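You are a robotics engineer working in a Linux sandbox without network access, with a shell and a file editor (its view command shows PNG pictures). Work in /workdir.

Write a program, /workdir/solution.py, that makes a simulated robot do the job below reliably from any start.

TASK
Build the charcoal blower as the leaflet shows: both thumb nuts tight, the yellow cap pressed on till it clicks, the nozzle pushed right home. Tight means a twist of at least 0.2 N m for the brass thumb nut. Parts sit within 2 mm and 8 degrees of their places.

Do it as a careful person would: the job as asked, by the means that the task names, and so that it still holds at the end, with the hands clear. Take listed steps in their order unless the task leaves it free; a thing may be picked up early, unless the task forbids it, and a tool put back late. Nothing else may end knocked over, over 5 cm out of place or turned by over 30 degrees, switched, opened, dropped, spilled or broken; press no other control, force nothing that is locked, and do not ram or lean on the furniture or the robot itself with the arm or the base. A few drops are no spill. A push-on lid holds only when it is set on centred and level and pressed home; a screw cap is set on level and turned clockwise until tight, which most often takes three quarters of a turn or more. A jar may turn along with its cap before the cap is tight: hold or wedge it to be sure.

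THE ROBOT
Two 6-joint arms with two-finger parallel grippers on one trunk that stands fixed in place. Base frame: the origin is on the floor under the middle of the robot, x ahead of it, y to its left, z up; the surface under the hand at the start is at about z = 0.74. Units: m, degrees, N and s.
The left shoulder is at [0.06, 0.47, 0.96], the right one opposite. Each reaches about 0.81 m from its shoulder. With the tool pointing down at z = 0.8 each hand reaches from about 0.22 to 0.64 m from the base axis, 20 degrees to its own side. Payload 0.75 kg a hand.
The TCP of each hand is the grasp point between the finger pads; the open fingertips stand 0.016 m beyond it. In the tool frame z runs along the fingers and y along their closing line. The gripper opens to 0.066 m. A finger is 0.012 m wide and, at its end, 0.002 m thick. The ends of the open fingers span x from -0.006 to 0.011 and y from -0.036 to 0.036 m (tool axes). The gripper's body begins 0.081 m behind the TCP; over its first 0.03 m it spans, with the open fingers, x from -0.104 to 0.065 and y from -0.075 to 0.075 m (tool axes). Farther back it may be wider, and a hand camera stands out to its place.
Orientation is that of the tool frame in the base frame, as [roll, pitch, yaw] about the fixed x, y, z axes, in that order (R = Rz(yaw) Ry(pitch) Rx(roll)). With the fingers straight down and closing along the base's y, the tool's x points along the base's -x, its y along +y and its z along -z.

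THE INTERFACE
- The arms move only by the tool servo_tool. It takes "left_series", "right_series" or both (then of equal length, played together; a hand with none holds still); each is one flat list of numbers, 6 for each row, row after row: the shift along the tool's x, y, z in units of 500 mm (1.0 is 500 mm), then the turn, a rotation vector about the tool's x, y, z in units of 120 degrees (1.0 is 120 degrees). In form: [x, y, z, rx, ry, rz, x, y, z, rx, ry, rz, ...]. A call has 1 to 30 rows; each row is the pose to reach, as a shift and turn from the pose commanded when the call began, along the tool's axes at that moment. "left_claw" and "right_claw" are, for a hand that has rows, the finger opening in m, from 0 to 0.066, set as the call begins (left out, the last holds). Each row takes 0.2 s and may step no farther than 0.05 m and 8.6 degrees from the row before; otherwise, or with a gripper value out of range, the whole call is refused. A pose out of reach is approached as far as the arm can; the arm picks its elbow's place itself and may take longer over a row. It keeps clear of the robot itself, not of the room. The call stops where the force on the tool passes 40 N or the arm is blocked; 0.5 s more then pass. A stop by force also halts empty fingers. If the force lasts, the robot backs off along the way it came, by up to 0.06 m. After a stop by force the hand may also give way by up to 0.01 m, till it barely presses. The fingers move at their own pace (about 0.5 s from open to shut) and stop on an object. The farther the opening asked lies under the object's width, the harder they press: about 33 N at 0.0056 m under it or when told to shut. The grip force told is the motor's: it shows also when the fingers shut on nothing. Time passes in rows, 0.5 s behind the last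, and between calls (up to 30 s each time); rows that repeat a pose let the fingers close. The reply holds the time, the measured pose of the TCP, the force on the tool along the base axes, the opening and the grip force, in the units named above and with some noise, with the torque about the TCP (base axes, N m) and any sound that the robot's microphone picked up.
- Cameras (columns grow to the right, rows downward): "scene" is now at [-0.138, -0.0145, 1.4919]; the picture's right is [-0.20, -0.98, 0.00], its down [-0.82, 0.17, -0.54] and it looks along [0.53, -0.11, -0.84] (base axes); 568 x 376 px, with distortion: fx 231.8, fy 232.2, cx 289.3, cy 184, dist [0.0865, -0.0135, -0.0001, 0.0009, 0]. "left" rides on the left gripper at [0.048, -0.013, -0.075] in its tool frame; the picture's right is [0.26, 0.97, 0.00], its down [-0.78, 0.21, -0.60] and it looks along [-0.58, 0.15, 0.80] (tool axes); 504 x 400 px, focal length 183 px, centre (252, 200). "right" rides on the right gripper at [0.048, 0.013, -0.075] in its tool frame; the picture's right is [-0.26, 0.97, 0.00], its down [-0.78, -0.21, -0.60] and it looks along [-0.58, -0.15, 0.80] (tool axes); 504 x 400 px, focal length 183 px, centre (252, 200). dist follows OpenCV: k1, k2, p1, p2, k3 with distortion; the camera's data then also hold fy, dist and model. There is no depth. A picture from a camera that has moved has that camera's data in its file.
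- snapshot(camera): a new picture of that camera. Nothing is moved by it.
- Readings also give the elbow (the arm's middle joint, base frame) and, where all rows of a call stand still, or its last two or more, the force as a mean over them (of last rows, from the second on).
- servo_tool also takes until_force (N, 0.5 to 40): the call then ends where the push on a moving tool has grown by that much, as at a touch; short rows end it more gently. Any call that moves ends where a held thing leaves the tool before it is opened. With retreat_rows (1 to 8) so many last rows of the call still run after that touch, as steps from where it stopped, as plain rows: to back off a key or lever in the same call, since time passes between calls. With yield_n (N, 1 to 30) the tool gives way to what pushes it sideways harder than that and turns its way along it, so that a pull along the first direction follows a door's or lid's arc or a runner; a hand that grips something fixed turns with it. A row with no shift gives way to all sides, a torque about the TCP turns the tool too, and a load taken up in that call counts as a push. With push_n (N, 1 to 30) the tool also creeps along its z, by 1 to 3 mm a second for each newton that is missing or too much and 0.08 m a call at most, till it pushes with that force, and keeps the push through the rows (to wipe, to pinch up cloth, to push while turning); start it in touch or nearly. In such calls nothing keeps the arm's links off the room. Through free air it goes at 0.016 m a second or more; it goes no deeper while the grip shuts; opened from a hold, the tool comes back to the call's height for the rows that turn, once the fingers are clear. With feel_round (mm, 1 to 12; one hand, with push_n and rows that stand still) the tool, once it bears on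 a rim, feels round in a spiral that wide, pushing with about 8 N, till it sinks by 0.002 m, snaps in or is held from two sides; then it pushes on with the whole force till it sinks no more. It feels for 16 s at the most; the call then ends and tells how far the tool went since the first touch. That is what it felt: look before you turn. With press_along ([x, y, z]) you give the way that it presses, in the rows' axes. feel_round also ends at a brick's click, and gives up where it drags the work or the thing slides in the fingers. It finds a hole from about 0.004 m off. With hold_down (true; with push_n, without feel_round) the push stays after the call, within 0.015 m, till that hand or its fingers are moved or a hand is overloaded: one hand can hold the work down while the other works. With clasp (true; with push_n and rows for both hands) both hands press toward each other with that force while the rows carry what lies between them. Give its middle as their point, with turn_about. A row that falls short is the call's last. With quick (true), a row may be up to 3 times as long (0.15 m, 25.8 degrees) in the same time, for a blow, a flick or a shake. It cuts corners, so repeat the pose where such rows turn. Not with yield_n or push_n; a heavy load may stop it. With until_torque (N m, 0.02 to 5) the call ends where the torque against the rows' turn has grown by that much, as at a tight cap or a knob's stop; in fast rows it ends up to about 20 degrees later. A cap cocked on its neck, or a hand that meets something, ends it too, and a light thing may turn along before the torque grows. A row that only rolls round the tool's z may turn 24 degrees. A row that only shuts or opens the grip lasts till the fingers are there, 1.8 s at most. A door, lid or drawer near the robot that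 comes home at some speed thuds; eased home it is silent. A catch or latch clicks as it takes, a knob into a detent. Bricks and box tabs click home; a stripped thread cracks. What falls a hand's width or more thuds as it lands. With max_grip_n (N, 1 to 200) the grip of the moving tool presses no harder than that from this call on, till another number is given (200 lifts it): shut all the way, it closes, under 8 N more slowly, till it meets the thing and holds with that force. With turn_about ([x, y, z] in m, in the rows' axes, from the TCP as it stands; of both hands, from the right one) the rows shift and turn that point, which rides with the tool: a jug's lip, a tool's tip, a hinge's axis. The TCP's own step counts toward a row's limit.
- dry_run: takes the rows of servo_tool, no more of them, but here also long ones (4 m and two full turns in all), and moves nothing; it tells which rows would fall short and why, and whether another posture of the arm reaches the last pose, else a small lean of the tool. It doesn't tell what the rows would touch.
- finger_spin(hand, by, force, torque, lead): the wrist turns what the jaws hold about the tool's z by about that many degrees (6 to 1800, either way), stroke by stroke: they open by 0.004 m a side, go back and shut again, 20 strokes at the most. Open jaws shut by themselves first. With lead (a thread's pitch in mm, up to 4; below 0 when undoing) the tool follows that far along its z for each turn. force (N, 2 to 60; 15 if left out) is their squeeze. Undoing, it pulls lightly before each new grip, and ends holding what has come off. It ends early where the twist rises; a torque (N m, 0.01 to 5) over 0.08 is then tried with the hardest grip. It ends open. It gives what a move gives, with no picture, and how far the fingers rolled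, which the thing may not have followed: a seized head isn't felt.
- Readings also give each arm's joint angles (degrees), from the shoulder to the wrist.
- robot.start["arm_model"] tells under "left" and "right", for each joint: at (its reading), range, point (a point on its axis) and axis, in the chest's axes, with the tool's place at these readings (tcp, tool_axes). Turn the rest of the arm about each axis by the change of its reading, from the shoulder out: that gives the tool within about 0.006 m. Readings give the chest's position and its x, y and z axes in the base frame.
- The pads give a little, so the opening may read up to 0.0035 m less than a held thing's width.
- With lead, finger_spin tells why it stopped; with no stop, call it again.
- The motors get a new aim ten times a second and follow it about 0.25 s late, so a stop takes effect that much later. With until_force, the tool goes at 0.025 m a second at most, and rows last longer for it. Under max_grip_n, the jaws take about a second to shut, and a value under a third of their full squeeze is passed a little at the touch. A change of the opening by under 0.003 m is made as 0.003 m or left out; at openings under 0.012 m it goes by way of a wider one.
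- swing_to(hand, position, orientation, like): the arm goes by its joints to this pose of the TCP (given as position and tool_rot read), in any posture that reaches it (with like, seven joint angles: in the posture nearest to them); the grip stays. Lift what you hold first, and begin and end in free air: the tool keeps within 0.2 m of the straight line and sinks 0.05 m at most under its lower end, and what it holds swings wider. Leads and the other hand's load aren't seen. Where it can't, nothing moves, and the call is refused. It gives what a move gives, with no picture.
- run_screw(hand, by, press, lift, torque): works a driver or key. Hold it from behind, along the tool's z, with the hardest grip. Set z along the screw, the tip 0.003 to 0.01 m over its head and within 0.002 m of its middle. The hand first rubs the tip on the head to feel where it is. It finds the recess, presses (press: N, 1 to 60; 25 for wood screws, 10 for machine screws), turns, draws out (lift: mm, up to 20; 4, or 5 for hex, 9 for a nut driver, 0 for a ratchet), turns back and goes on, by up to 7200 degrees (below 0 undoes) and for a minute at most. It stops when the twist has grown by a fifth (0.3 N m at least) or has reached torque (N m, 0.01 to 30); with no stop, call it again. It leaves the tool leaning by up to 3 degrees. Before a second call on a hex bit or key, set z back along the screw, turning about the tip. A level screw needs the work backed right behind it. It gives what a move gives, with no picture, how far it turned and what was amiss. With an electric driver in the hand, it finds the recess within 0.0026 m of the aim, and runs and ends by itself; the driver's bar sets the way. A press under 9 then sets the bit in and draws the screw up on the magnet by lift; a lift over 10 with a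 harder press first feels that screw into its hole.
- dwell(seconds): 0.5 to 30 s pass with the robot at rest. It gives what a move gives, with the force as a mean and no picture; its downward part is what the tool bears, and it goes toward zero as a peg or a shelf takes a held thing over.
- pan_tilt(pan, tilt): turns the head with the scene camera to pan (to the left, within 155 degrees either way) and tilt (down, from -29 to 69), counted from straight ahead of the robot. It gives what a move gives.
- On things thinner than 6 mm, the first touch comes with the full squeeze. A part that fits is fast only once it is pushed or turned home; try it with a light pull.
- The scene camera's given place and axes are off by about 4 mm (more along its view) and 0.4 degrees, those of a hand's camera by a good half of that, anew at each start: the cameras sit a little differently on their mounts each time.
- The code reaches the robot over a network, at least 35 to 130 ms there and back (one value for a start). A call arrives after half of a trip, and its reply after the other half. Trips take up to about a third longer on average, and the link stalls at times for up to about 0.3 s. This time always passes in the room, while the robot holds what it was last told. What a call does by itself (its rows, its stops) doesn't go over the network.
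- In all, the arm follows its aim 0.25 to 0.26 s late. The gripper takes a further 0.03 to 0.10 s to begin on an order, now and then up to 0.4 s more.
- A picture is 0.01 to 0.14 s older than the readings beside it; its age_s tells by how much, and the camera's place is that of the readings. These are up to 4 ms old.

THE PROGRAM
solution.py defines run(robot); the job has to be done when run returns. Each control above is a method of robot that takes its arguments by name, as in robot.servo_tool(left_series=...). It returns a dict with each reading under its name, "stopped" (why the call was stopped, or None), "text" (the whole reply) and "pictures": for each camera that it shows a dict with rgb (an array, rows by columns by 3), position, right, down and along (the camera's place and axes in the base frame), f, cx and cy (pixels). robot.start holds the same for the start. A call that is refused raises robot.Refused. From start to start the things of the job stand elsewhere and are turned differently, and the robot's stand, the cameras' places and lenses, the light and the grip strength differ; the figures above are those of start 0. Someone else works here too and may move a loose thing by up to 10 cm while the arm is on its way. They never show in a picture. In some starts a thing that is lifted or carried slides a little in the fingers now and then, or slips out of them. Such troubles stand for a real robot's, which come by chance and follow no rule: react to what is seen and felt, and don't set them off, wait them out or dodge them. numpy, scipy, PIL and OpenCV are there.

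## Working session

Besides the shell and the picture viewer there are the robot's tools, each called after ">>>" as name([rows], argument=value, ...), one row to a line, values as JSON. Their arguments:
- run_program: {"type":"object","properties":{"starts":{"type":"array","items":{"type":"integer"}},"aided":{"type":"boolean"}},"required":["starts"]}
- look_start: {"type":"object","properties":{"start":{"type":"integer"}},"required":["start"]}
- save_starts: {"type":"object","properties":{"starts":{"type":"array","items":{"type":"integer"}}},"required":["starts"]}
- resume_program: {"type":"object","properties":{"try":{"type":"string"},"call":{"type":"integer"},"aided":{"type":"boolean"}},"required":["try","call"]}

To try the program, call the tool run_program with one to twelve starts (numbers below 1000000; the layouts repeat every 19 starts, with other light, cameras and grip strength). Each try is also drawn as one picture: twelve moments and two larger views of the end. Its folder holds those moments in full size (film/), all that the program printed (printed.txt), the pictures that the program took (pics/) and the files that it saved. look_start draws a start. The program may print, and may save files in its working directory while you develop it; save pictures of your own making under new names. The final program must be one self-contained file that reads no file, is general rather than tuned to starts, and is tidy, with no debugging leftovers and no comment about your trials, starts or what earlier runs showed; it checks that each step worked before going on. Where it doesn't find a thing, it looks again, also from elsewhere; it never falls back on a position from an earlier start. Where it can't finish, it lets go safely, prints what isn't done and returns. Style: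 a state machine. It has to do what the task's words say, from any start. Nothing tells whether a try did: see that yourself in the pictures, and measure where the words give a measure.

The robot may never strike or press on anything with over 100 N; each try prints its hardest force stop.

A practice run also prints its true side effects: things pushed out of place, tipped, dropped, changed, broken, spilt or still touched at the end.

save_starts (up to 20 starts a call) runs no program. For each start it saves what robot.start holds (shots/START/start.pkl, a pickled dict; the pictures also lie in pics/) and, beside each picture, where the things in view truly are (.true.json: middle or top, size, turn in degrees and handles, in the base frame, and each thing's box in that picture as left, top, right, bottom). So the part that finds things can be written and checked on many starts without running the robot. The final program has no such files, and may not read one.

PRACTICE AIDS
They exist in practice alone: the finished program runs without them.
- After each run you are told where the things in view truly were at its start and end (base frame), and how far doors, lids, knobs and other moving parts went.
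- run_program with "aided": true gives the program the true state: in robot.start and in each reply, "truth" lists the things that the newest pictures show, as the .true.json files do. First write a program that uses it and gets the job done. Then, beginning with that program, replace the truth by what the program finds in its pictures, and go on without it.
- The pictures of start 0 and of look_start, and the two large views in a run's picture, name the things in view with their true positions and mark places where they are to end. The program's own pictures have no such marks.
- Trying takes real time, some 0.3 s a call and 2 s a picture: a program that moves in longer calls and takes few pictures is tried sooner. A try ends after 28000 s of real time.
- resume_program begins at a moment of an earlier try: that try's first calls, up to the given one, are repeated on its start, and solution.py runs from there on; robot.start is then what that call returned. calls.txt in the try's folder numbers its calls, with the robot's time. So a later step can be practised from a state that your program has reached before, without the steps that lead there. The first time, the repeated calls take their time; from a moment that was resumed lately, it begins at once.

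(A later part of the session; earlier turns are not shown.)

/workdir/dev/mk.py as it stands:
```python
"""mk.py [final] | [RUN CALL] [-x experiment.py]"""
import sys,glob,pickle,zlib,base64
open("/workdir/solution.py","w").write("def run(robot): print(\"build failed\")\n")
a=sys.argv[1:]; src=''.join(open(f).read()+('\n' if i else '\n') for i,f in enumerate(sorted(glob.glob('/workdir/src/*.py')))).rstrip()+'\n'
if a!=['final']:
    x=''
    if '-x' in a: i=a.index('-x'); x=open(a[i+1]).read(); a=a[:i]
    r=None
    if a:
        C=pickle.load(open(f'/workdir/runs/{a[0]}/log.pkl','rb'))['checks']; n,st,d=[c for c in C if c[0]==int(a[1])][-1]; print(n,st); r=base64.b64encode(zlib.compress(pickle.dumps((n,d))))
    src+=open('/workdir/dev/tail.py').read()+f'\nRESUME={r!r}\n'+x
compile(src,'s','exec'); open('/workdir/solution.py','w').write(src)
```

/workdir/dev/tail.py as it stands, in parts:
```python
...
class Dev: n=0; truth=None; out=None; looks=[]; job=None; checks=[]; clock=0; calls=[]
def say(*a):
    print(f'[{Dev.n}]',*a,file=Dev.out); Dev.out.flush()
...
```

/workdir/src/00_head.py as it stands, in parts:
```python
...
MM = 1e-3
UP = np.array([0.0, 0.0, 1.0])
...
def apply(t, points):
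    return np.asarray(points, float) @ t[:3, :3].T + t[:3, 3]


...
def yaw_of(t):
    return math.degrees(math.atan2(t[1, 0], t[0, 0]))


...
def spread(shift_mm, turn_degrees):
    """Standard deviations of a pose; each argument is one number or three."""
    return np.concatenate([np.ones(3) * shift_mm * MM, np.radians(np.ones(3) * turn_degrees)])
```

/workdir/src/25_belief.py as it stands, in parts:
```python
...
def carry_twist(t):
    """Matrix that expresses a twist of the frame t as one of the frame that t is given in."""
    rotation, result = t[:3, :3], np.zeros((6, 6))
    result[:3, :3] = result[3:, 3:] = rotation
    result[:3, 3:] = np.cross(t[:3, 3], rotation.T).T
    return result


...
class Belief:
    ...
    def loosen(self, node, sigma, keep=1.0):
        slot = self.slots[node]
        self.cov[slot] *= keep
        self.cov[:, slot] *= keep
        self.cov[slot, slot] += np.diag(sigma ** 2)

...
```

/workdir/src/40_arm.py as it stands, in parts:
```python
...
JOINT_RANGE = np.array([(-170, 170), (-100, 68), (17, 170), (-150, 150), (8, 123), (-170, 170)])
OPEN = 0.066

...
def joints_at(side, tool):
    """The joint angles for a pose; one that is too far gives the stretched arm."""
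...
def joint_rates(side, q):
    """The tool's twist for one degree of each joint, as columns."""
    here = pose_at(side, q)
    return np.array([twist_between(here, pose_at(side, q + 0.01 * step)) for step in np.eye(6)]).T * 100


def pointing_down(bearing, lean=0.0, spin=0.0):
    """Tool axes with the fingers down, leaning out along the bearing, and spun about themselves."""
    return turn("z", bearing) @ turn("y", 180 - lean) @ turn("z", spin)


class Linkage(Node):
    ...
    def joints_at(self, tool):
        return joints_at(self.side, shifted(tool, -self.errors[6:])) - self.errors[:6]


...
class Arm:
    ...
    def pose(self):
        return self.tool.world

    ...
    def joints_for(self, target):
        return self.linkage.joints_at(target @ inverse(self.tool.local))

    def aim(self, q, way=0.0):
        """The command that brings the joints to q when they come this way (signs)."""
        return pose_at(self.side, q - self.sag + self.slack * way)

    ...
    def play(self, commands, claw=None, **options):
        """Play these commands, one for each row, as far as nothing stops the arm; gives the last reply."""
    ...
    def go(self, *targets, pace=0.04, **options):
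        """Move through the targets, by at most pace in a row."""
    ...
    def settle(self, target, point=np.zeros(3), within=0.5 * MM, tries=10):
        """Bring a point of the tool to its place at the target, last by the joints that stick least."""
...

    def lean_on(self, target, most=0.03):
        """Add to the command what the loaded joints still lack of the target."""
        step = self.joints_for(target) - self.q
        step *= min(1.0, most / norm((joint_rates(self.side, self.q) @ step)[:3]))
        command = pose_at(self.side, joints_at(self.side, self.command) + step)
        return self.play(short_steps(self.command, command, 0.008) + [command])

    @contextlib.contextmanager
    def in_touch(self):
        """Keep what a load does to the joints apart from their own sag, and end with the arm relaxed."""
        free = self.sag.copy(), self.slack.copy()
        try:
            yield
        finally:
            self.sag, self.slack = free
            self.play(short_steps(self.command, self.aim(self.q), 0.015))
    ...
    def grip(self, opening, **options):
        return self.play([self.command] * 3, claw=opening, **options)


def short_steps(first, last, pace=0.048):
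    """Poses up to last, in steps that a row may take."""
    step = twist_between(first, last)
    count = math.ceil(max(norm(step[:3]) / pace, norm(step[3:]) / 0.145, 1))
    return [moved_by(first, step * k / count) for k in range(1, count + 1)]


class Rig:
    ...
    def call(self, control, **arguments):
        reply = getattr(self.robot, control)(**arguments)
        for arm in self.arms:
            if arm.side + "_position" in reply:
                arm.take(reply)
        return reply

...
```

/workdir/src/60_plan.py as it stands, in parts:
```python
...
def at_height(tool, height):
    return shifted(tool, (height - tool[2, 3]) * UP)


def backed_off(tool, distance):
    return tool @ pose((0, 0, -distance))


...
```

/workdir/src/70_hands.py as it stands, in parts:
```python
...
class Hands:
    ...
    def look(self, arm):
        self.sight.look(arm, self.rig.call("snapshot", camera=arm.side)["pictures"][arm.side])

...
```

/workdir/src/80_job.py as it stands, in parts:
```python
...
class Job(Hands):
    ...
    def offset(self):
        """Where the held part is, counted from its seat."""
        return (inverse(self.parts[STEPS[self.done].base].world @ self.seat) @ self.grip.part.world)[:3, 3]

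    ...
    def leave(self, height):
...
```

```bash
cd /workdir && cat $(ls -d runs/* | tail -1)/out.txt | cut -c1-200 | awk '/== screw/{s=1} /== check/{s=0} !(s&&/ look /)'
```

```text
[308] == fetch t=0
[308] take other nut left lean 22 askew 0  [0.49 0.22]
[310]  look 0 l | other:-6,-1,-0
[314]  look 1 l | other:-6,-1,-0
[321]   gap 23.7 of 25.4
[324]  look 2 l | other:-4,-1,2,t1 cap:-2,-3,0
[329]  look 3 l | other:-3,-2,0 cap:-2,-2,0
[329] == fetch t=498
[329] take other nut right lean 0 askew 3  [ 0.33 -0.14]
[333]  look 4 r | case:-5,-2,1,1d other:-3,-3,0 cap:-2,-2,0
[339]  look 5 r | case:-5,-2,1,1d other:-3,-3,0 cap:-2,-2,0
[344]   gap 23.7 of 25.4
[345] == line_up t=525
[347]  look 6 r | case:-5,-2,1,1d plate:-4,-2,1,0d fan:-4,-2,-0,1d other:-4,-2,1 cap:-2,-2,0
[349]  look 7 r | case:-5,-2,1,1d plate:-4,-2,1,0d fan:-4,-2,-0,1d other:-3,-2,1,t1 cap:-2,-2,0
[351]  look 8 r | case:-5,-2,1,1d plate:-4,-2,1,0d fan:-4,-2,-0,1d other:-4,-2,1,t1 cap:-2,-2,0
[351] == lower t=532
[351] >> hover [ 0.11  0.14 16.87] 12.7
[353]  look 9 r | case:-5,-2,1,1d plate:-4,-2,1,0d fan:-4,-2,-0,1d other:-3,-3,1 cap:-2,-2,0
[353] >> peck [ 0.17 -0.02  6.94]
[354] == screw t=538
[364] >> stroke [0.14 0.07 6.46] 0.09 124.85727927430734
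[371] >> stroke [0.19 0.14 6.11] 0.12 124.48806719725755
[378] >> stroke [0.23 0.2  5.6 ] 0.11 125.48648092033294
[384] >> stroke [0.25 0.24 5.01] 0.12 124.788249487037
[390] >> stroke [0.29 0.25 4.3 ] 0.08 124.2833699181267
[399] >> stroke [0.32 0.25 3.62] 0.06 125.44030158014442
[406] >> stroke [0.34 0.21 3.19] 0.05 125.91162781142009
[412] >> stroke [0.36 0.19 2.68] 0.07 124.70971146614261
[420] servo_tool stopped in row 25 (right hand): the torque grew by the amount asked; the commanded pose is now the measured one
[420] >> stroke [0.38 0.18 2.07] -0.39 118.00630159740986
[447] >> twists [0.22 0.22 0.25 0.18 0.15 0.1  0.06 0.16 0.26 0.29 0.25 0.19 0.19 0.19 0.05 0.22 0.3  0.26 0.2  0.16]
[448] == check t=714
[450]  look 20 r | case:-4,-0,1,2d plate:-2,-1,1,1d fan:-3,-1,-0,2d other:-1,0,1
[450] >> check [0.36 0.12 0.8 ]
[450] == fetch t=716
[450] take cream gear left lean 0 askew 4  [0.35 0.16]
[454]  look 21 l | cream:-4,0,0,1d
[457]  look 22 l | cream:-4,0,0,1d
[465]   gap 21.8 of 22.8
[466] == line_up t=739
[468]  look 23 l | case:-4,-0,1,2d plate:-2,-1,1,1d cream:-3,-1,1,1d,t1 nut:-4,-2,0 other:-1,0,0
[470]  look 24 l | case:-4,-0,1,2d plate:-2,-1,1,1d cream:-3,-1,1,1d,t1 nut:-4,-2,0 other:-1,0,0
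[476]  look 25 l | case:-4,-0,1,2d plate:-2,-1,1,1d cream:-4,-1,1,2d nut:-4,-2,0 other:-1,0,0
[485] == lower t=760
[485] >> hover [ 0.37 -0.29 25.53] 21.7
[487]  look 26 l | case:-4,-0,1,2d plate:-2,-1,1,1d cream:-4,-1,1,1d nut:-4,-2,0 other:-1,0,0
[487] >> peck [ 0.51 -0.05 14.47]
[489]  look 27 l | case:-4,-0,1,2d plate:-2,-1,1,1d cream:-3,-1,1,1d nut:-4,-2,0 other:-1,0,0
[489] >> down [ 0.12  0.22 -0.24]
[490] == check t=767
[492]  look 28 l | case:-4,-0,1,2d plate:-2,-1,1,1d fan:-3,-1,-0,-1d cream:-4,-0,1,1d nut:-4,-2,0 other:-1,0,0
[492] >> check [0.05 0.15 0.03]
[492] == fetch t=768
[492] take red gear right lean 0 askew -16  [ 0.47 -0.16]
[496]  look 29 r +nozzle | nozzl:-1,1,0,1d red g:0,0,-0,-0d cap:-0,-0,0
[500]  look 30 r | red g:1,0,-0,-0d cap:-0,-0,0
[506]   gap 15.5 of 16.2
[507] == line_up t=791
[509]  look 31 r | case:-4,-0,1,1d plate:-2,-1,1,1d fan:-3,-1,-0,-1d red g:-3,0,-0,1d,t1 cream:-4,-1,1,0d nut:-4,-2,0 other:-1,-0,0
[511]  look 32 r | case:-4,-0,1,1d plate:-2,-1,1,1d fan:-3,-1,-0,-1d red g:-3,-0,1,1d,t1 cream:-4,-1,1,0d nut:-4,-2,0 other:-1,-0,0
[517]  look 33 r | case:-4,-0,1,1d plate:-2,-1,1,1d fan:-3,-1,-0,-1d red g:-2,0,-0,1d cream:-4,-1,1,0d nut:-4,-2,0 other:-1,-0,0
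[517] == lower t=804
[517] >> hover [-0.02  0.02 35.34] 31.5
[519]  look 34 r | case:-4,-0,1,1d plate:-2,-1,1,1d fan:-3,-1,-0,-1d red g:-3,-0,1,1d,t1 cream:-4,-1,1,0d nut:-4,-2,0 other:-1,-0,0
[519] >> peck [ 0.34 -0.09 25.32]
[521]  look 35 r | case:-4,-0,1,1d plate:-2,-1,1,1d fan:-3,-1,-0,-1d red g:-2,-0,0,1d cream:-4,-1,1,0d nut:-4,-2,0 other:-1,-0,0
[521] >> down [ 0.22  0.21 -0.96]
[522] == check t=813
[524]  look 36 r | case:-4,-1,1,1d plate:-2,-1,1,1d fan:-3,-1,-0,-1d red g:-3,0,0,1d cream:-4,-1,1,0d nut:-4,-2,0 other:-2,-0,0
[524] >> check [-0.12  0.1  -0.75]
[524] == fetch t=815
[524] take crank right lean 0 askew 61  [ 0.59 -0.3 ]
[526]  look 37 r | crank:1,1,0,1d
[531]  look 38 r | crank:1,1,0,1d
[536]   gap 30.4 of 31.8
[537] == line_up t=831
[539]  look 39 r | case:-4,-0,1,1d plate:-2,-1,1,0d fan:-3,-1,-0,-1d crank:-3,-1,2,1d,t2 red g:-2,-0,0,1d cream:-4,-1,1,0d nut:-4,-2,0 other:-2,-0,0
[541]  look 40 r | case:-4,-0,1,1d plate:-2,-1,1,0d fan:-3,-1,-0,-1d crank:-3,-0,1,1d,t1 red g:-2,0,0,1d cream:-4,-1,1,0d nut:-4,-2,0 other:-2,-0,0
[549]  look 41 r | case:-4,-0,1,1d plate:-2,-1,1,0d fan:-3,-1,-0,-1d crank:-3,-1,1,1d,t1 red g:-2,0,0,1d cream:-4,-1,1,0d nut:-4,-2,0 other:-2,-0,0
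[549] == lower t=848
[549] >> hover [ 0.39 -0.2  16.17] 12.1
[551]  look 42 r | case:-4,-0,1,1d plate:-2,-1,1,0d fan:-3,-1,-0,-1d crank:-3,-0,1,1d,t1 red g:-2,0,1,1d cream:-4,-1,1,0d nut:-4,-2,0 other:-2,-0,0
[551] >> peck [-0.21 -0.45  3.78]
[553]  look 43 r | case:-4,-0,1,1d plate:-2,-1,1,0d fan:-3,-1,-0,-1d crank:-2,-1,1,1d red g:-2,0,1,1d cream:-4,-1,1,0d nut:-4,-2,0 other:-2,-0,0
[553] >> down [ 0.05 -0.54  0.2 ]
[554] == check t=857
[556]  look 44 r | case:-4,-0,1,1d plate:-2,-1,1,1d fan:-3,-1,-0,-1d crank:-3,-1,2,1d,t2 red g:-2,0,1,1d,t2 cream:-4,-0,1,0d nut:-4,-2,0 other:-2,-0,0
[556] >> check [ 0.07 -0.05  0.33]
[556] == fetch t=858
[556] take cap right lean 0 askew 0  [ 0.39 -0.14]
[558]  look 45 r | other:-2,-0,0 cap:-1,0,0
[563]  look 46 r | other:-2,-0,0 cap:-1,0,0
[571]   gap 21.0 of 22.2
[572] == line_up t=879
[574]  look 47 r | case:-4,-0,1,1d plate:-2,-1,1,0d fan:-3,-1,-0,-1d crank:-3,-1,2,1d,t2 red g:-2,-0,1,1d,t2 cream:-4,-1,1,0d nut:-4,-2,0 other:-2,-0,0 cap:-3,-0,1,t1
[576]  look 48 r | case:-4,-0,1,1d plate:-2,-1,1,0d fan:-3,-1,-0,-1d crank:-3,-1,2,1d,t2 red g:-2,-0,1,1d,t2 cream:-4,-1,1,0d nut:-4,-2,0 other:-2,-0,0 cap:-3,-1,0
[578]  look 49 r | case:-4,-0,1,1d plate:-2,-1,1,0d fan:-3,-1,-0,-1d crank:-3,-1,2,1d,t2 red g:-2,-0,1,1d,t2 cream:-4,-1,1,0d nut:-4,-2,0 other:-2,-0,0 cap:-3,-1,0
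[583] == lower t=893
[583] >> hover [-0.23 -0.26 13.81] 10.0
[585]  look 50 r | case:-4,-0,1,1d plate:-2,-1,1,0d fan:-3,-1,-0,-1d crank:-3,-1,2,1d,t2 red g:-2,-0,1,1d,t2 cream:-4,-1,1,0d nut:-4,-2,0 other:-2,-0,0 cap:-2,-1,0,t1
[585] >> peck [-0.08  0.18  4.05]
[585] done real 339 sim 895 looks 51
```

```bash
cd /workdir && ls viz runs/022_start13/film | head -40; python3 dev/show.py 022_start13 25 36 41 44 49 50 r=110 d=0 w=440 c=3
```

```text
runs/022_start13/film:
00_468s.png
01_494s.png
02_521s.png
03_555s.png
04_586s.png
05_618s.png
06_688s.png
07_726s.png
08_765s.png
09_807s.png
10_851s.png
11_895s.png

viz:
a.png
b.png
c.png
scenes_a.png
scenes_b.png
25 case:s0.78,c0.04,h0.53,u0.9 plate:s0.88,c0.96,h0.50,u0.9 cream gear:s0.84,c1.00,h0.85,u0.2 nut:s0.79,c0.03,h1.01,u0.9 other nut:s0.76,c0.97,h0.51,u0.6
36 case:s0.80,c0.07,h0.61,u0.7 plate:s0.81,c0.79,h0.90,u0.9 fan:s0.45,c0.77,h0.91,u0.8 red gear:s0.77,c0.98,h0.93,u1.2 cream gear:s0.81,c0.79,h0.77,u0.5 nut:s0.82,c0.16,h0.99,u1.1 other nut:s0.82,c0.92,h0.98,u0.4
41 case:s0.82,c0.05,h0.45,u0.9 plate:s0.77,c0.79,h0.72,u0.8 fan:s0.43,c0.83,h0.90,u0.7 crank:s0.74,c0.87,h0.69,u0.9 red gear:s0.77,c0.90,h0.62,u0.4 cream gear:s0.86,c0.81,h0.94,u0.6 nut:s0.77,c0.36,h0.93,u0.9 other nut:s0.78,c0.94,h0.99,u0.8
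44 case:s0.86,c0.06,h0.56,u0.7 plate:s0.75,c0.79,h0.80,u0.8 fan:s0.48,c0.83,h0.95,u0.8 crank:s0.85,c0.93,h0.91,u0.6 red gear:s0.78,c0.72,h0.98,u1.1 cream gear:s0.88,c0.80,h1.00,u0.5 nut:s0.82,c0.31,h1.00,u0.9 other nut:s0.80,c0.92,h0.99,u0.7
49 case:s0.78,c0.07,h0.52,u0.8 plate:s0.84,c0.81,h0.78,u0.4 fan:s0.46,c0.82,h0.93,u1.0 crank:s0.83,c0.91,h0.68,u0.6 red gear:s0.77,c0.78,h0.68,u0.7 cream gear:s0.78,c0.82,h0.76,u0.6 nut:s0.83,c0.26,h0.99,u1.0 other nut:s0.81,c0.90,h0.72,u0.6 cap:s0.85,c1.00,h0.98,u0.2
50 case:s0.81,c0.07,h0.46,u1.1 plate:s0.83,c0.79,h0.75,u1.0 fan:s0.45,c0.82,h0.94,u1.0 crank:s0.85,c0.90,h0.68,u0.6 red gear:s0.76,c0.78,h0.62,u0.4 cream gear:s0.79,c0.86,h0.68,u0.6 nut:s0.86,c0.45,h0.99,u0.9 other nut:s0.80,c0.87,h0.63,u0.4 cap:s0.85,c0.99,h0.97,u0.7
```

View /workdir/viz/a.png

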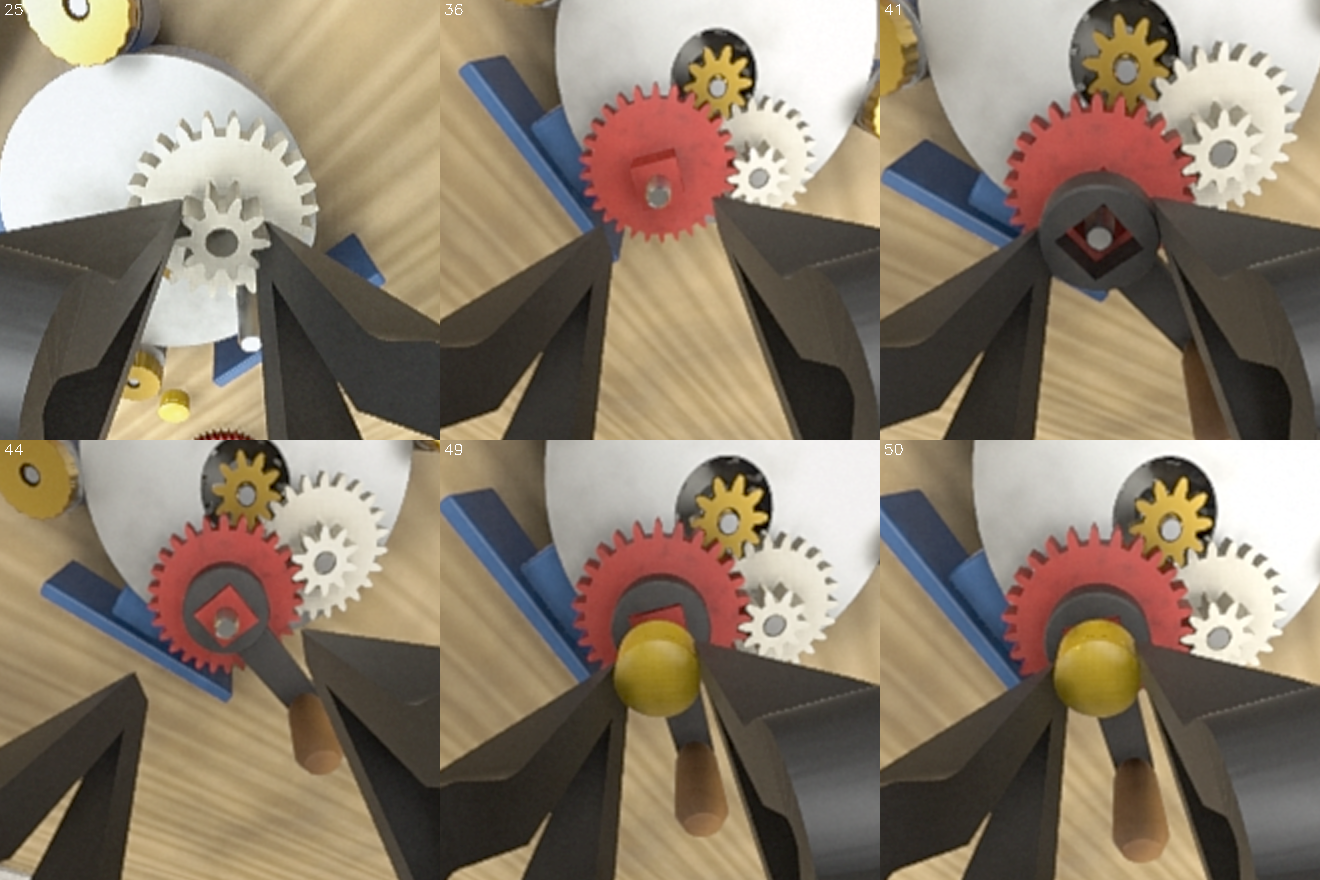

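```bash
cd /workdir && python3 - <<'E'
s=open('src/40_arm.py').read()
s=s.replace('''    @contextlib''','''    def push(self, target, point, force):
        """Aim for the target, and as far beyond it as the soft joints need to give this force at a point."""
        speeds = (carry_twist(pose(-point)) @ joint_rates(self.side, self.q))[:3]
        twists = (self.pose[:3, :3].T @ force) @ speeds * math.degrees(1)
        give = np.degrees(twists / JOINT_STIFFNESS)
        command = self.aim(self.joints_for(target) + give, np.clip(give / self.slack, -1, 1))
        return self.play(short_steps(self.command, command, 0.012) + [command] * 2)

    @contextlib''')
s=s.replace("OPEN = 0.066","JOINT_STIFFNESS = np.array([43, 265, 227, 10, 37, 10.4])\nOPEN = 0.066")
open('src/40_arm.py','w').write(s)
E
cat > /tmp/x.py <<'E'
def tc(*names): return [(t['name'][-6:],t['centre'],t['yaw'],t['tilt']) for t in (Dev.truth['things'] if isinstance(Dev.truth,dict) else Dev.truth) if any(n in t['name'] for n in names)]
def experiment(job):
    arm=job.grip.arm; cap=job.grip.part
    job.leave(job.offset()[2]); arm.go(backed_off(arm.pose,0.025),pace=0.01); job.look(arm); say(job.offset()/MM,tc('cap'))
    tip=np.array([4.3,0,14.6])*MM; R=pointing_down(yaw_of(arm.pose)+180)
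    def T(h): return pose(apply(cap.world,(0,0,0.015+h)),R)@pose(-tip)
    arm.go(T(0.004),pace=0.01,claw=0.0); arm.settle(T(0.003),tip,within=0.7*MM); arm.go(T(-0.001),pace=0.002)
    with arm.in_touch():
        for F in(2,5,8,11,14,17,20,24,28,32):
            r=arm.push(at_height(T(0),arm.pose[2,3]),tip,-F*UP); job.rig.call('snapshot',camera=arm.side)
            say(F,(apply(arm.pose,tip)-apply(T(0),tip))/MM,r.get('right_mean force'),tc('cap'),(joints_at(arm.side,arm.command)-arm.q))
            if 'click' in r['text']: say({k:v for k,v in r.items() if not k.startswith(('left','right','truth','pictures','text'))}); break
    arm.go(backed_off(arm.pose,0.04),pace=0.01,claw=0.04); job.belief.loosen(cap,spread(np.array([0,0,3]),0)); job.look(arm); say(job.offset()/MM,tc('cap','crank'))
    job.done+=1; job.state=None
E
python3 dev/mk.py 022_start13 585 -x /tmp/x.py
```

```text
585 end
```

>>> resume_program(try="022_start13", call=585, aided=true)

```text
start 13: the program ran to its end; ended at 921 s after 31 calls; force stops 0; side effects: none; picture: runs/023_start13/film.png
truly, at the start (base frame, m): bronze bush middle [0.461, -0.238, 0.745], turned -63.0 degrees; fan wheel middle [0.39, 0.351, 0.761], turned -63.0 degrees; blower side plate middle [0.58, 0.332, 0.765], turned 83.0 degrees; cream double gear middle [0.463, 0.098, 0.75], turned 178.0 degrees; red crank gear middle [0.466, -0.165, 0.75], turned 110.0 degrees; blower crank middle [0.586, -0.276, 0.761], turned 98.0 degrees; blower nozzle middle [0.594, -0.125, 0.757], turned -141.0 degrees; brass thumb nut middle [0.434, 0.182, 0.747], turned -58.0 degrees; brass thumb nut middle [0.492, 0.223, 0.747], turned -24.0 degrees; yellow crank cap middle [0.377, -0.045, 0.747], turned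 175.0 degrees; blue blower case middle [0.587, 0.055, 0.77], turned -90.0 degrees
truly, at the end (base frame, m): fan wheel middle [0.299, -0.011, 0.776], turned -105.0 degrees; blower side plate middle [0.292, -0.018, 0.805], turned -94.0 degrees; cream double gear middle [0.302, 0.023, 0.797], turned 167.0 degrees; red crank gear middle [0.332, 0.0, 0.809], turned 157.0 degrees; blower crank middle [0.343, 0.023, 0.829], turned 66.0 degrees; blower nozzle middle [0.594, -0.125, 0.757], turned -141.0 degrees; brass thumb nut middle [0.244, 0.035, 0.791], turned -139.0 degrees; brass thumb nut middle [0.331, -0.076, 0.791], turned -114.0 degrees; yellow crank cap middle [0.332, 0.0, 0.828], turned -158.0 degrees; blue blower case middle [0.304, -0.037, 0.77], turned -95.0 degrees; blue faucet lever middle [0.478, 0.602, 0.746], turned -140.0 degrees; blue gland nut middle [0.46, 0.69, 0.748], turned -90.0 degrees; brass spindle middle [0.57, 0.61, 0.766], turned -90.0 degrees; black seat ring middle [0.55, 0.68, 0.745], turned -90.0 degrees
```

```bash
cd /workdir && cat $(ls -d runs/* | tail -1)/out.txt | cut -c1-330 | grep -v " look "
```

```text
[588] [-0.43 -0.2   2.05] [('nk cap', [0.332, 0.0, 0.829], -158.0, 0)]
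[595] 2 [0.24 0.35 0.63] [-0.82, -1.3, 2.29] [('nk cap', [0.332, 0.0, 0.829], -158.0, 0)] [ 0.11 -0.73 -0.44  0.11  0.23  0.01]
[597] 5 [0.14 0.35 0.53] [-0.87, -2.58, 5.7] [('nk cap', [0.332, 0.0, 0.829], -158.0, 0)] [ 0.27 -0.02 -0.16  0.15  0.23 -0.1 ]
[598] servo_tool heard: snap
[599] 8 [ 0.25  0.65 -0.56] [2.1, 1.14, 10.14] [('nk cap', [0.332, 0.0, 0.828], -158.0, 0)] [ 0.38  0.55  0.08  0.29  0.32 -0.16]
[601] 11 [ 0.35  0.65 -0.66] [1.99, 0.75, 15.41] [('nk cap', [0.332, 0.0, 0.828], -158.0, 0)] [ 0.47  0.96  0.4   0.34  0.15 -0.15]
[603] 14 [ 0.35  0.65 -0.66] [1.81, 0.66, 18.38] [('nk cap', [0.332, 0.0, 0.828], -158.0, 0)] [ 0.55  1.31  0.62  0.37  0.12 -0.15]
[605] 17 [ 0.45  0.55 -0.66] [2.78, 1.46, 21.43] [('nk cap', [0.332, 0.0, 0.828], -158.0, 0)] [ 0.65  1.67  0.82  0.4   0.11 -0.13]
[607] 20 [ 0.45  0.55 -0.76] [2.14, 0.47, 24.71] [('nk cap', [0.332, 0.0, 0.828], -158.0, 0)] [ 0.73  2.02  1.03  0.42  0.11 -0.13]
[609] 24 [ 0.55  0.57 -0.76] [3.54, 1.63, 28.73] [('nk cap', [0.332, 0.0, 0.828], -158.0, 0)] [ 0.86  2.56  1.2   0.43  0.23 -0.1 ]
[611] 28 [ 0.58  0.44 -0.75] [1.17, -1.76, 28.95] [('nk cap', [0.332, 0.0, 0.828], -158.0, 0)] [ 0.92  2.99  1.57  0.57  0.12 -0.18]
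[613] 32 [ 0.58  0.44 -0.85] [1.75, -2.44, 33.31] [('nk cap', [0.332, 0.0, 0.828], -158.0, 0)] [ 1.03  3.45  1.85  0.69  0.1  -0.17]
[616] [-0.47 -0.19  0.97] [('k gear', [0.332, 0.0, 0.809], 157.0, 1), (' crank', [0.343, 0.023, 0.829], 66.0, 1), ('nk cap', [0.332, 0.0, 0.828], -158.0, 0)]
[616] done real 25 sim 921 looks 2
```

```bash
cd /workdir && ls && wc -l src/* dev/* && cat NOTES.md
```

```text
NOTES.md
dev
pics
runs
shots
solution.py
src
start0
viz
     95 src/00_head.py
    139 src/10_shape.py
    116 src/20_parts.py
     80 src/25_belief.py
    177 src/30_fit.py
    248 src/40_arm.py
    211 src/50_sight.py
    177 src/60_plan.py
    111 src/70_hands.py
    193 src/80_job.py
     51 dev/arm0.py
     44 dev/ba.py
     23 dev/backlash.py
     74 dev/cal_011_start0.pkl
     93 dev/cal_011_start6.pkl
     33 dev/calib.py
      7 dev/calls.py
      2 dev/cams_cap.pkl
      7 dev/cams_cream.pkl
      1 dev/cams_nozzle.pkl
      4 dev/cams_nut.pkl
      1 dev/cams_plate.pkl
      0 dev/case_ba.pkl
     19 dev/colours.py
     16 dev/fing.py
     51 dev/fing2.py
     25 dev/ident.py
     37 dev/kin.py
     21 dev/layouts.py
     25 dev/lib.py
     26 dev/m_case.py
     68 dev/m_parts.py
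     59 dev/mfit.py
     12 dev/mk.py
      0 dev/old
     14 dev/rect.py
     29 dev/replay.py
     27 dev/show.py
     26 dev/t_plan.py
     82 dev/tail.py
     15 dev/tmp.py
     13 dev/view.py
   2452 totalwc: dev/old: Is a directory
```

```bash
cd /workdir && cat src/00_head.py src/10_shape.py src/20_parts.py src/25_belief.py
```

```text
import contextlib
import functools
import math
from typing import NamedTuple

import cv2
import numpy as np
from scipy.spatial import ConvexHull
from scipy.spatial.transform import Rotation

MM = 1e-3
UP = np.array([0.0, 0.0, 1.0])


# ---------------------------------------------------------------- poses (4 x 4)

def pose(position=(0, 0, 0), rotation=None):
    result = np.eye(4)
    result[:3, 3] = position
    if rotation is not None:
        result[:3, :3] = rotation
    return result


def turn(axis, degrees):
    """Rotation matrix about 'x', 'y' or 'z'."""
    c, s = math.cos(math.radians(degrees)), math.sin(math.radians(degrees))
    i, j = {"x": (1, 2), "y": (2, 0), "z": (0, 1)}[axis]
    result = np.eye(3)
    result[i, i], result[i, j], result[j, i], result[j, j] = c, -s, s, c
    return result


def level(x, y, z, yaw=0.0):
    return pose((x, y, z), turn("z", yaw))


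def inverse(t):
    return pose(-t[:3, :3].T @ t[:3, 3], t[:3, :3].T)


def apply(t, points):
    return np.asarray(points, float) @ t[:3, :3].T + t[:3, 3]


def shifted(t, offset):
    return pose(t[:3, 3] + offset, t[:3, :3])


def rotvec(rotation):
    return Rotation.from_matrix(rotation).as_rotvec()


def rotation_of(vector):
    return Rotation.from_rotvec(vector).as_matrix()


def twist_between(a, b):
    """Shift and rotation vector that lead from a to b, in a's axes."""
    step = inverse(a) @ b
    return np.concatenate([step[:3, 3], rotvec(step[:3, :3])])


def moved_by(t, twist):
    return t @ pose(twist[:3], rotation_of(twist[3:]))


def yaw_of(t):
    return math.degrees(math.atan2(t[1, 0], t[0, 0]))


def tilt_of(t):
    return math.degrees(math.acos(min(1.0, t[2, 2])))


def heading(vector):
    return math.degrees(math.atan2(vector[1], vector[0]))


def wrap(degrees, period=360.0):
    return (degrees + period / 2) % period - period / 2


def polar(radius, degrees):
    return radius * math.cos(math.radians(degrees)), radius * math.sin(math.radians(degrees))


def norm(vector):
    return float(np.linalg.norm(vector))


def spread(shift_mm, turn_degrees):
    """Standard deviations of a pose; each argument is one number or three."""
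    return np.concatenate([np.ones(3) * shift_mm * MM, np.radians(np.ones(3) * turn_degrees)])


# ---------------------------------------------------------------- shapes

class Shape:
    """A part's edges and the solids that can hide edges. Built in mm, kept in m."""

    STEP = 1.5

    def __init__(self):
        self.points = np.zeros((0, 3))
        self.strokes = np.zeros((0, 3))
        self.posts = []
        self.tubes = []
        self.hulls = []
        self.corners = np.zeros((0, 3))

    def _add(self, points, strokes):
        self.points = np.vstack([self.points, points * MM])
        self.strokes = np.vstack([self.strokes, strokes * MM])
        return self

    def line(self, a, b):
        a, b = np.array(a, float), np.array(b, float)
        count = max(1, round(norm(b - a) / self.STEP))
        share = (np.arange(count)[:, None] + 0.5) / count
        return self._add(a + share * (b - a), np.tile((b - a) / count, (count, 1)))

    def path(self, corners, closed=False):
        for a, b in zip(corners, corners[1:] + corners[:1] if closed else corners[1:]):
            self.line(a, b)
        return self

    def ring(self, x, y, z, radius):
        count = max(16, round(2 * math.pi * radius / self.STEP))
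        angle = np.arange(count) * 2 * math.pi / count
        cos, sin, zero = np.cos(angle), np.sin(angle), np.zeros(count)
        return self._add(np.c_[x + radius * cos, y + radius * sin, z + zero],
                         np.c_[-sin, cos, zero] * 2 * math.pi * radius / count)

    def tube(self, x, y, radius, foot, top, bore=0.0, edges="top foot side bore"):
        """An upright cylinder; edges names those of its edges that show."""
        self.tubes.append(np.array([x, y, radius, foot, top, bore]) * MM)
        rim = [np.add((x, y), polar(radius, a)) for a in range(0, 360, 30)]
        self.corners = np.vstack([self.corners, np.array([(*p, z) for p in rim for z in (foot, top)]) * MM])
        if "top" in edges:
            self.ring(x, y, top, radius)
        if "foot" in edges:
            self.ring(x, y, foot, radius)
        if "side" in edges:
            self.posts.append(np.array([x, y, radius, foot, top]) * MM)
        if "bore" in edges and bore:
            self.ring(x, y, top, bore)
        return self

    def hull(self, corners):
        """A convex solid without edges of its own."""
        corners = np.array(corners, float) * MM
        self.hulls.append(np.unique(ConvexHull(corners).equations.round(7), axis=0))
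        self.corners = np.vstack([self.corners, corners])
        return self

    def loft(self, first, second):
        """A convex solid between two polygons, with all its edges."""
        self.path(first, closed=True).path(second, closed=True)
        for a, b in zip(first, second):
            self.line(a, b)
        return self.hull(first + second)

    def box(self, xs, ys, zs):
        plan = [(xs[0], ys[0]), (xs[1], ys[0]), (xs[1], ys[1]), (xs[0], ys[1])]
        return self.loft([(*p, zs[0]) for p in plan], [(*p, zs[1]) for p in plan])

    def gear(self, teeth, root, tip, foot, top, root_width, tip_width, bore=0.0, phase=0.0, foot_shows=False):
        """A spur gear with a tooth at the angle phase."""
        outline = []
        for k in range(teeth):
            axes = turn("z", phase + 360 * k / teeth)
            for radius, side in ((root, -root_width), (tip, -tip_width), (tip, tip_width), (root, root_width)):
                outline.append(tuple(axes @ (radius, side / 2, top)))
        self.path(outline, closed=True)
        if foot_shows:
            self.path([(x, y, foot) for x, y, _ in outline], closed=True)
        return self.tube(0, 0, (root + tip) / 2, foot, top, bore, edges="bore")

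    def edges(self, eye):
        """All edge points and their strokes, with the outlines that cylinders show to the eye."""
        points, strokes = [self.points], [self.strokes]
        for x, y, radius, foot, top in self.posts:
            distance = math.hypot(eye[0] - x, eye[1] - y)
            count = max(1, round((top - foot) / MM / self.STEP))
            heights = foot + (np.arange(count) + 0.5) * (top - foot) / count
            swing = math.acos(min(1.0, radius / max(distance, 1e-9)))
            for side in (-swing, swing):
                angle = math.atan2(eye[1] - y, eye[0] - x) + side
                foot_point = x + radius * math.cos(angle), y + radius * math.sin(angle)
                points.append(np.c_[np.tile(foot_point, (count, 1)), heights])
                strokes.append(np.tile((0, 0, (top - foot) / count * (swing > 0)), (count, 1)))
        return np.vstack(points), np.vstack(strokes)

    def surface(self):
        """Points on the shape, some millimetres apart: its edges, and walls let down from its cylinders."""
        walls = [(*(np.add((x, y), polar(radius, a))), z) for x, y, radius, foot, top, _ in self.tubes
                 for a in np.linspace(0, 360, 6 + round(radius / MM), endpoint=False)
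                 for z in np.linspace(foot, top, 2 + round((top - foot) / MM / 8))]
        return np.vstack([self.points[::2], np.reshape(walls, (-1, 3))])

    def distance(self, points):
        """At least how far the points keep from the shape's convex solids."""
        return min((points @ planes[:, :3].T + planes[:, 3]).max(1).min(initial=1.0) for planes in self.hulls)

    def hides(self, points, eye, swell=-0.15 * MM):
        """Which of the points a solid, grown by swell, hides from the eye."""
        ray = eye - points
        hidden = np.zeros(len(points), bool)
        flat = np.maximum((ray[:, :2] ** 2).sum(1), 1e-12)
        rise = np.where(np.abs(ray[:, 2]) < 1e-9, 1e-9, ray[:, 2])
        for x, y, radius, foot, top, bore in self.tubes:
            offset = points[:, :2] - (x, y)
            middle = -(offset * ray[:, :2]).sum(1) / flat
            miss = (offset ** 2).sum(1) / flat - middle ** 2
            half = np.sqrt(np.maximum((radius + swell) ** 2 / flat - miss, 0))
            low, high = (foot - swell - points[:, 2]) / rise, (top + swell - points[:, 2]) / rise
            enter = np.maximum(np.maximum(np.minimum(low, high), middle - half), 0)
            leave = np.minimum(np.minimum(np.maximum(low, high), middle + half), 1)
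            hit = enter < leave
            if bore:
                half = np.sqrt(np.maximum((bore - swell) ** 2 / flat - miss, 0))
                hit &= (enter < middle - half) | (leave > middle + half)
            hidden |= hit
        for planes in self.hulls:
            height = points @ planes[:, :3].T + planes[:, 3] - swell
            rate = ray @ planes[:, :3].T
            rate = np.where(np.abs(rate) < 1e-12, 1e-12, rate)
            crossing = -height / rate
            enter = np.where(rate < 0, crossing, 0).max(1).clip(0)
            leave = np.where(rate > 0, crossing, 1).min(1).clip(None, 1)
            hidden |= enter < leave
        return hidden


# ---------------------------------------------------------------- the kit
# Each part's frame has its origin in the middle of its underside, z up. The case's x points
# from its pin to its foot, and its outlet lies along -y.

STUDS = (polar(72, 145.1), polar(72, -59.15))
SHORT_AXLE, TALL_AXLE = polar(34.15, 89.9), polar(35.5, 23.35)


def add_pin(shape, x, y, radius, foot, top):
    shape.tube(x, y, radius, foot, top - 1, edges="side").ring(x, y, top, radius - 0.9)


def case_shape():
    shape = Shape().tube(0, 0, 60, 0, 39.6, bore=55).tube(0, 0, 55, 0, 4.8, edges="top")
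    add_pin(shape, 0, 0, 3.5, 4.8, 59.5)
    for x, y in STUDS:
        shape.tube(x, y, 12.95, 0, 39.8).tube(x, y, 2.9, 39.8, 55.9, edges="top side")
    shape.box((78.6, 85.9), (-51.5, 51.5), (0, 38.5))
    neck = [(55.5, -22), (78.6, -22), (78.6, 22), (55.5, 22)]
    outlet = [(-57, -20), (-57, -84.8), (-23.3, -84.8), (-23.3, -52)]
    shape.path([(*p, 32.2) for p in neck]).hull([(*p, z) for p in neck for z in (0, 32.2)])
    shape.path([(*p, 0) for p in outlet]).path([(*p, 39) for p in outlet])
    for p in outlet[1:3]:
        shape.line((*p, 0), (*p, 39))
    shape.hull([(*p, z) for p in outlet for z in (0, 39)])
    return shape.box((-55.1, -25), (-110.1, -84.8), (4.5, 34.5))


def plate_shape():
    shape = Shape().tube(0, 0, 60, 0, 3, bore=17, edges="top bore")
    for x, y in STUDS:
        shape.tube(x, y, 12.8, 0, 3.4, bore=3.3, edges="top bore")
    for (x, y), collar, top in ((SHORT_AXLE, 6, 27.7), (TALL_AXLE, 18.1, 49.6)):
        shape.tube(x, y, 7, 3, collar, edges="top side")
        add_pin(shape, x, y, 3.95, collar, top)
    return shape


def fan_shape():
    shape = Shape().tube(0, 0, 50, 0, 3).tube(0, 0, 8.1, 3, 30, edges="side")
    for k in range(10):
        plan = [turn("z", 36 * k)[:2, :2] @ p for p in ((10.5, -0.93), (49.7, -0.93), (49.7, 0.93), (10.5, 0.93))]
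        shape.loft([(*p, 3) for p in plan], [(*p, 22.3) for p in plan])
    return shape.gear(10, 7.6, 11.8, 30, 42.4, 3.4, 1.55, bore=3.6)


def cream_shape():
    shape = Shape().gear(24, 21.7, 25.85, 0, 8.8, 3.47, 1.49, phase=7.5, foot_shows=True)
    return shape.gear(10, 7.6, 11.75, 8.8, 20.8, 3.4, 1.5, bore=4.03, phase=22.3)


def red_shape():
    shape = Shape().gear(28, 25.8, 30, 0, 8.7, 3.47, 1.37, phase=0.4, foot_shows=True)
    return shape.box((-8.1, 8.1), (-8.1, 8.1), (8.7, 20.8)).ring(0, 0, 20.8, 4.04)


def crank_shape():
    shape = Shape().tube(0, 0, 15.9, 0, 8.9, bore=8.3, edges="top foot side")
    shape.path([(-8.3, -8.3, 8.9), (8.3, -8.3, 8.9), (8.3, 8.3, 8.9), (-8.3, 8.3, 8.9)], closed=True)
    shape.box((12, 55.2), (-7.9, 7.9), (0, 4.75)).tube(55.2, 0, 7.9, 0, 4.75, edges="foot")
    return shape.tube(55.2, 0, 9, 8, 38, edges="side").tube(55.2, 0, 6.5, 38, 42.5, edges="top")


def nozzle_shape():
    socket, waist, mouth = ([(x, -w, low), (x, w, low), (x, w, high), (x, -w, high)] for x, w, low, high in
                            ((0, 17.5, 0, 35.2), (51.8, 17.5, 0, 35.2), (88, 22.2, 11.7, 25.5)))
    return Shape().loft(socket, waist).loft(waist, mouth)


def nut_shape():
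    return Shape().tube(0, 0, 12.7, 5.7, 15, bore=3.3).tube(0, 0, 7, 0, 5.7, edges="")


def cap_shape():
    return Shape().tube(0, 0, 11.1, 0, 12.8).tube(0, 0, 9, 12.8, 15, edges="")


def bush_shape():
    return Shape().tube(0, 0, 8, 0, 9.3, bore=3.73)


def add_finger(shape, side, gap):
    """One finger in tool axes; side is +1 or -1."""
    def mirrored(*points):
        return [(x, side * (y + gap / 2), z) for x, y, z in points]

    heel, toe, back = (-0.33, -0.18, 14.6), (8.96, -0.18, 14.6), (-24.74, 6.67, -52)
    brow, crest = (8.96, 3.4, 14.6), (16.08, 18.07, -20)
    shape.path(mirrored(back, heel, toe)).path(mirrored(brow, crest))
    shape.path(mirrored((8.23, 4.2, -28), (11.53, 5.95, -45)))
    shape.hull(mirrored(heel, toe, back, brow, crest, (20, 27, -41), (17, 5.5, -41), (-26, 7.5, -60), (-26, 30, -60)))
    knuckle = [(17, -41), (25, -49), (27.5, -55), (25, -62), (25, -90), (-20, -90), (-20, -60)]
    return shape.hull(mirrored(*[(x, y, z) for x, z in knuckle for y in (6, 32)]))


def fingers_shape(gap):
    return add_finger(add_finger(Shape(), 1, gap / MM), -1, gap / MM)


@functools.lru_cache(maxsize=None)
def hand_shape(gap):
    return fingers_shape(gap).hull([(x, y, z) for x in (-104, 65) for y in (-75, 75) for z in (-81, -180)])


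# Colours as log(red / green) and log(blue / green), counted from those of the table's wood.
TINTS = {"wood": (0, 0), "grey": (-0.13, 0.23), "blue": (-0.5, 0.65), "red": (0.62, 0.2),
         "yellow": (0.08, -0.58), "bronze": (0.27, -0.2)}

# Name, shape, its colours (the main one first), and the turn after which it looks the same.
KIT = (("case", case_shape, ("blue",), 360), ("plate", plate_shape, ("grey",), 360),
       ("fan", fan_shape, ("grey", "yellow"), 36), ("nozzle", nozzle_shape, ("grey",), 360),
       ("crank", crank_shape, ("grey", "bronze", "red"), 360), ("red gear", red_shape, ("red",), 90),
       ("cream gear", cream_shape, ("grey",), 180), ("nut", nut_shape, ("yellow", "bronze"), 0),
       ("other nut", nut_shape, ("yellow", "bronze"), 0), ("cap", cap_shape, ("yellow",), 0),
       ("bush", bush_shape, ("bronze", "red"), 0))

# ---------------------------------------------------------------- what is known of where things are

def carry_twist(t):
    """Matrix that expresses a twist of the frame t as one of the frame that t is given in."""
    rotation, result = t[:3, :3], np.zeros((6, 6))
    result[:3, :3] = result[3:, 3:] = rotation
    result[:3, 3:] = np.cross(t[:3, 3], rotation.T).T
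    return result


class Node:
    """Something with an uncertain pose, given in its parent's frame (or the room's)."""

    def __init__(self, local=np.eye(4), parent=None):
        self.local, self.parent = local, parent

    @property
    def world(self):
        return self.local if self.parent is None else self.parent.world @ self.local

    def chain(self):
        return [self] + (self.parent.chain() if self.parent else [])

    def rates(self):
        return np.eye(6)

    def nudge(self, step):
        self.local = moved_by(self.local, step)


class Belief:
    """A Kalman filter over the poses of all nodes."""

    def __init__(self):
        self.slots = {}
        self.cov = np.zeros((0, 0))

    def reset(self, node, sigma):
        """Forget how well the node's pose is known, and start again from these deviations."""
        if node not in self.slots:
            self.slots[node] = slice(len(self.cov), len(self.cov) + len(sigma))
            self.cov = np.pad(self.cov, (0, len(sigma)))
        self.loosen(node, sigma, keep=0.0)
        return node

    def loosen(self, node, sigma, keep=1.0):
        slot = self.slots[node]
        self.cov[slot] *= keep
        self.cov[:, slot] *= keep
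        self.cov[slot, slot] += np.diag(sigma ** 2)

    def rates(self, node, base):
        """How the node's pose in the frame of base (or the room) twists with the state."""
        rows, into = np.zeros((6, len(self.cov))), inverse(node.world)
        for sign, links in ((1, node.chain()), (-1, base.chain() if base else [])):
            for link in links:
                if link in self.slots:
                    rows[:, self.slots[link]] += sign * carry_twist(into @ link.world) @ link.rates()
        return rows

    def doubt(self, node, base):
        rows = self.rates(node, base)
        return rows @ self.cov @ rows.T

    def attach(self, node, parent):
        """Let the node move with another parent from now on."""
        change = np.eye(len(self.cov))
        change[self.slots[node]] = self.rates(node, parent)
        self.cov = change @ self.cov @ change.T
        node.local = node.world if parent is None else inverse(parent.world) @ node.world
        node.parent = parent

    def update(self, node, base, step, before, after):
        """Take in a fit that twisted the node's pose by step and shrank its covariance."""
        gain = self.cov @ self.rates(node, base).T @ np.linalg.inv(before)
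        self.cov = self.cov - gain @ (before - after) @ gain.T
        self.cov = (self.cov + self.cov.T) / 2
        for link, slot in self.slots.items():
            link.nudge(gain[slot] @ step)
```

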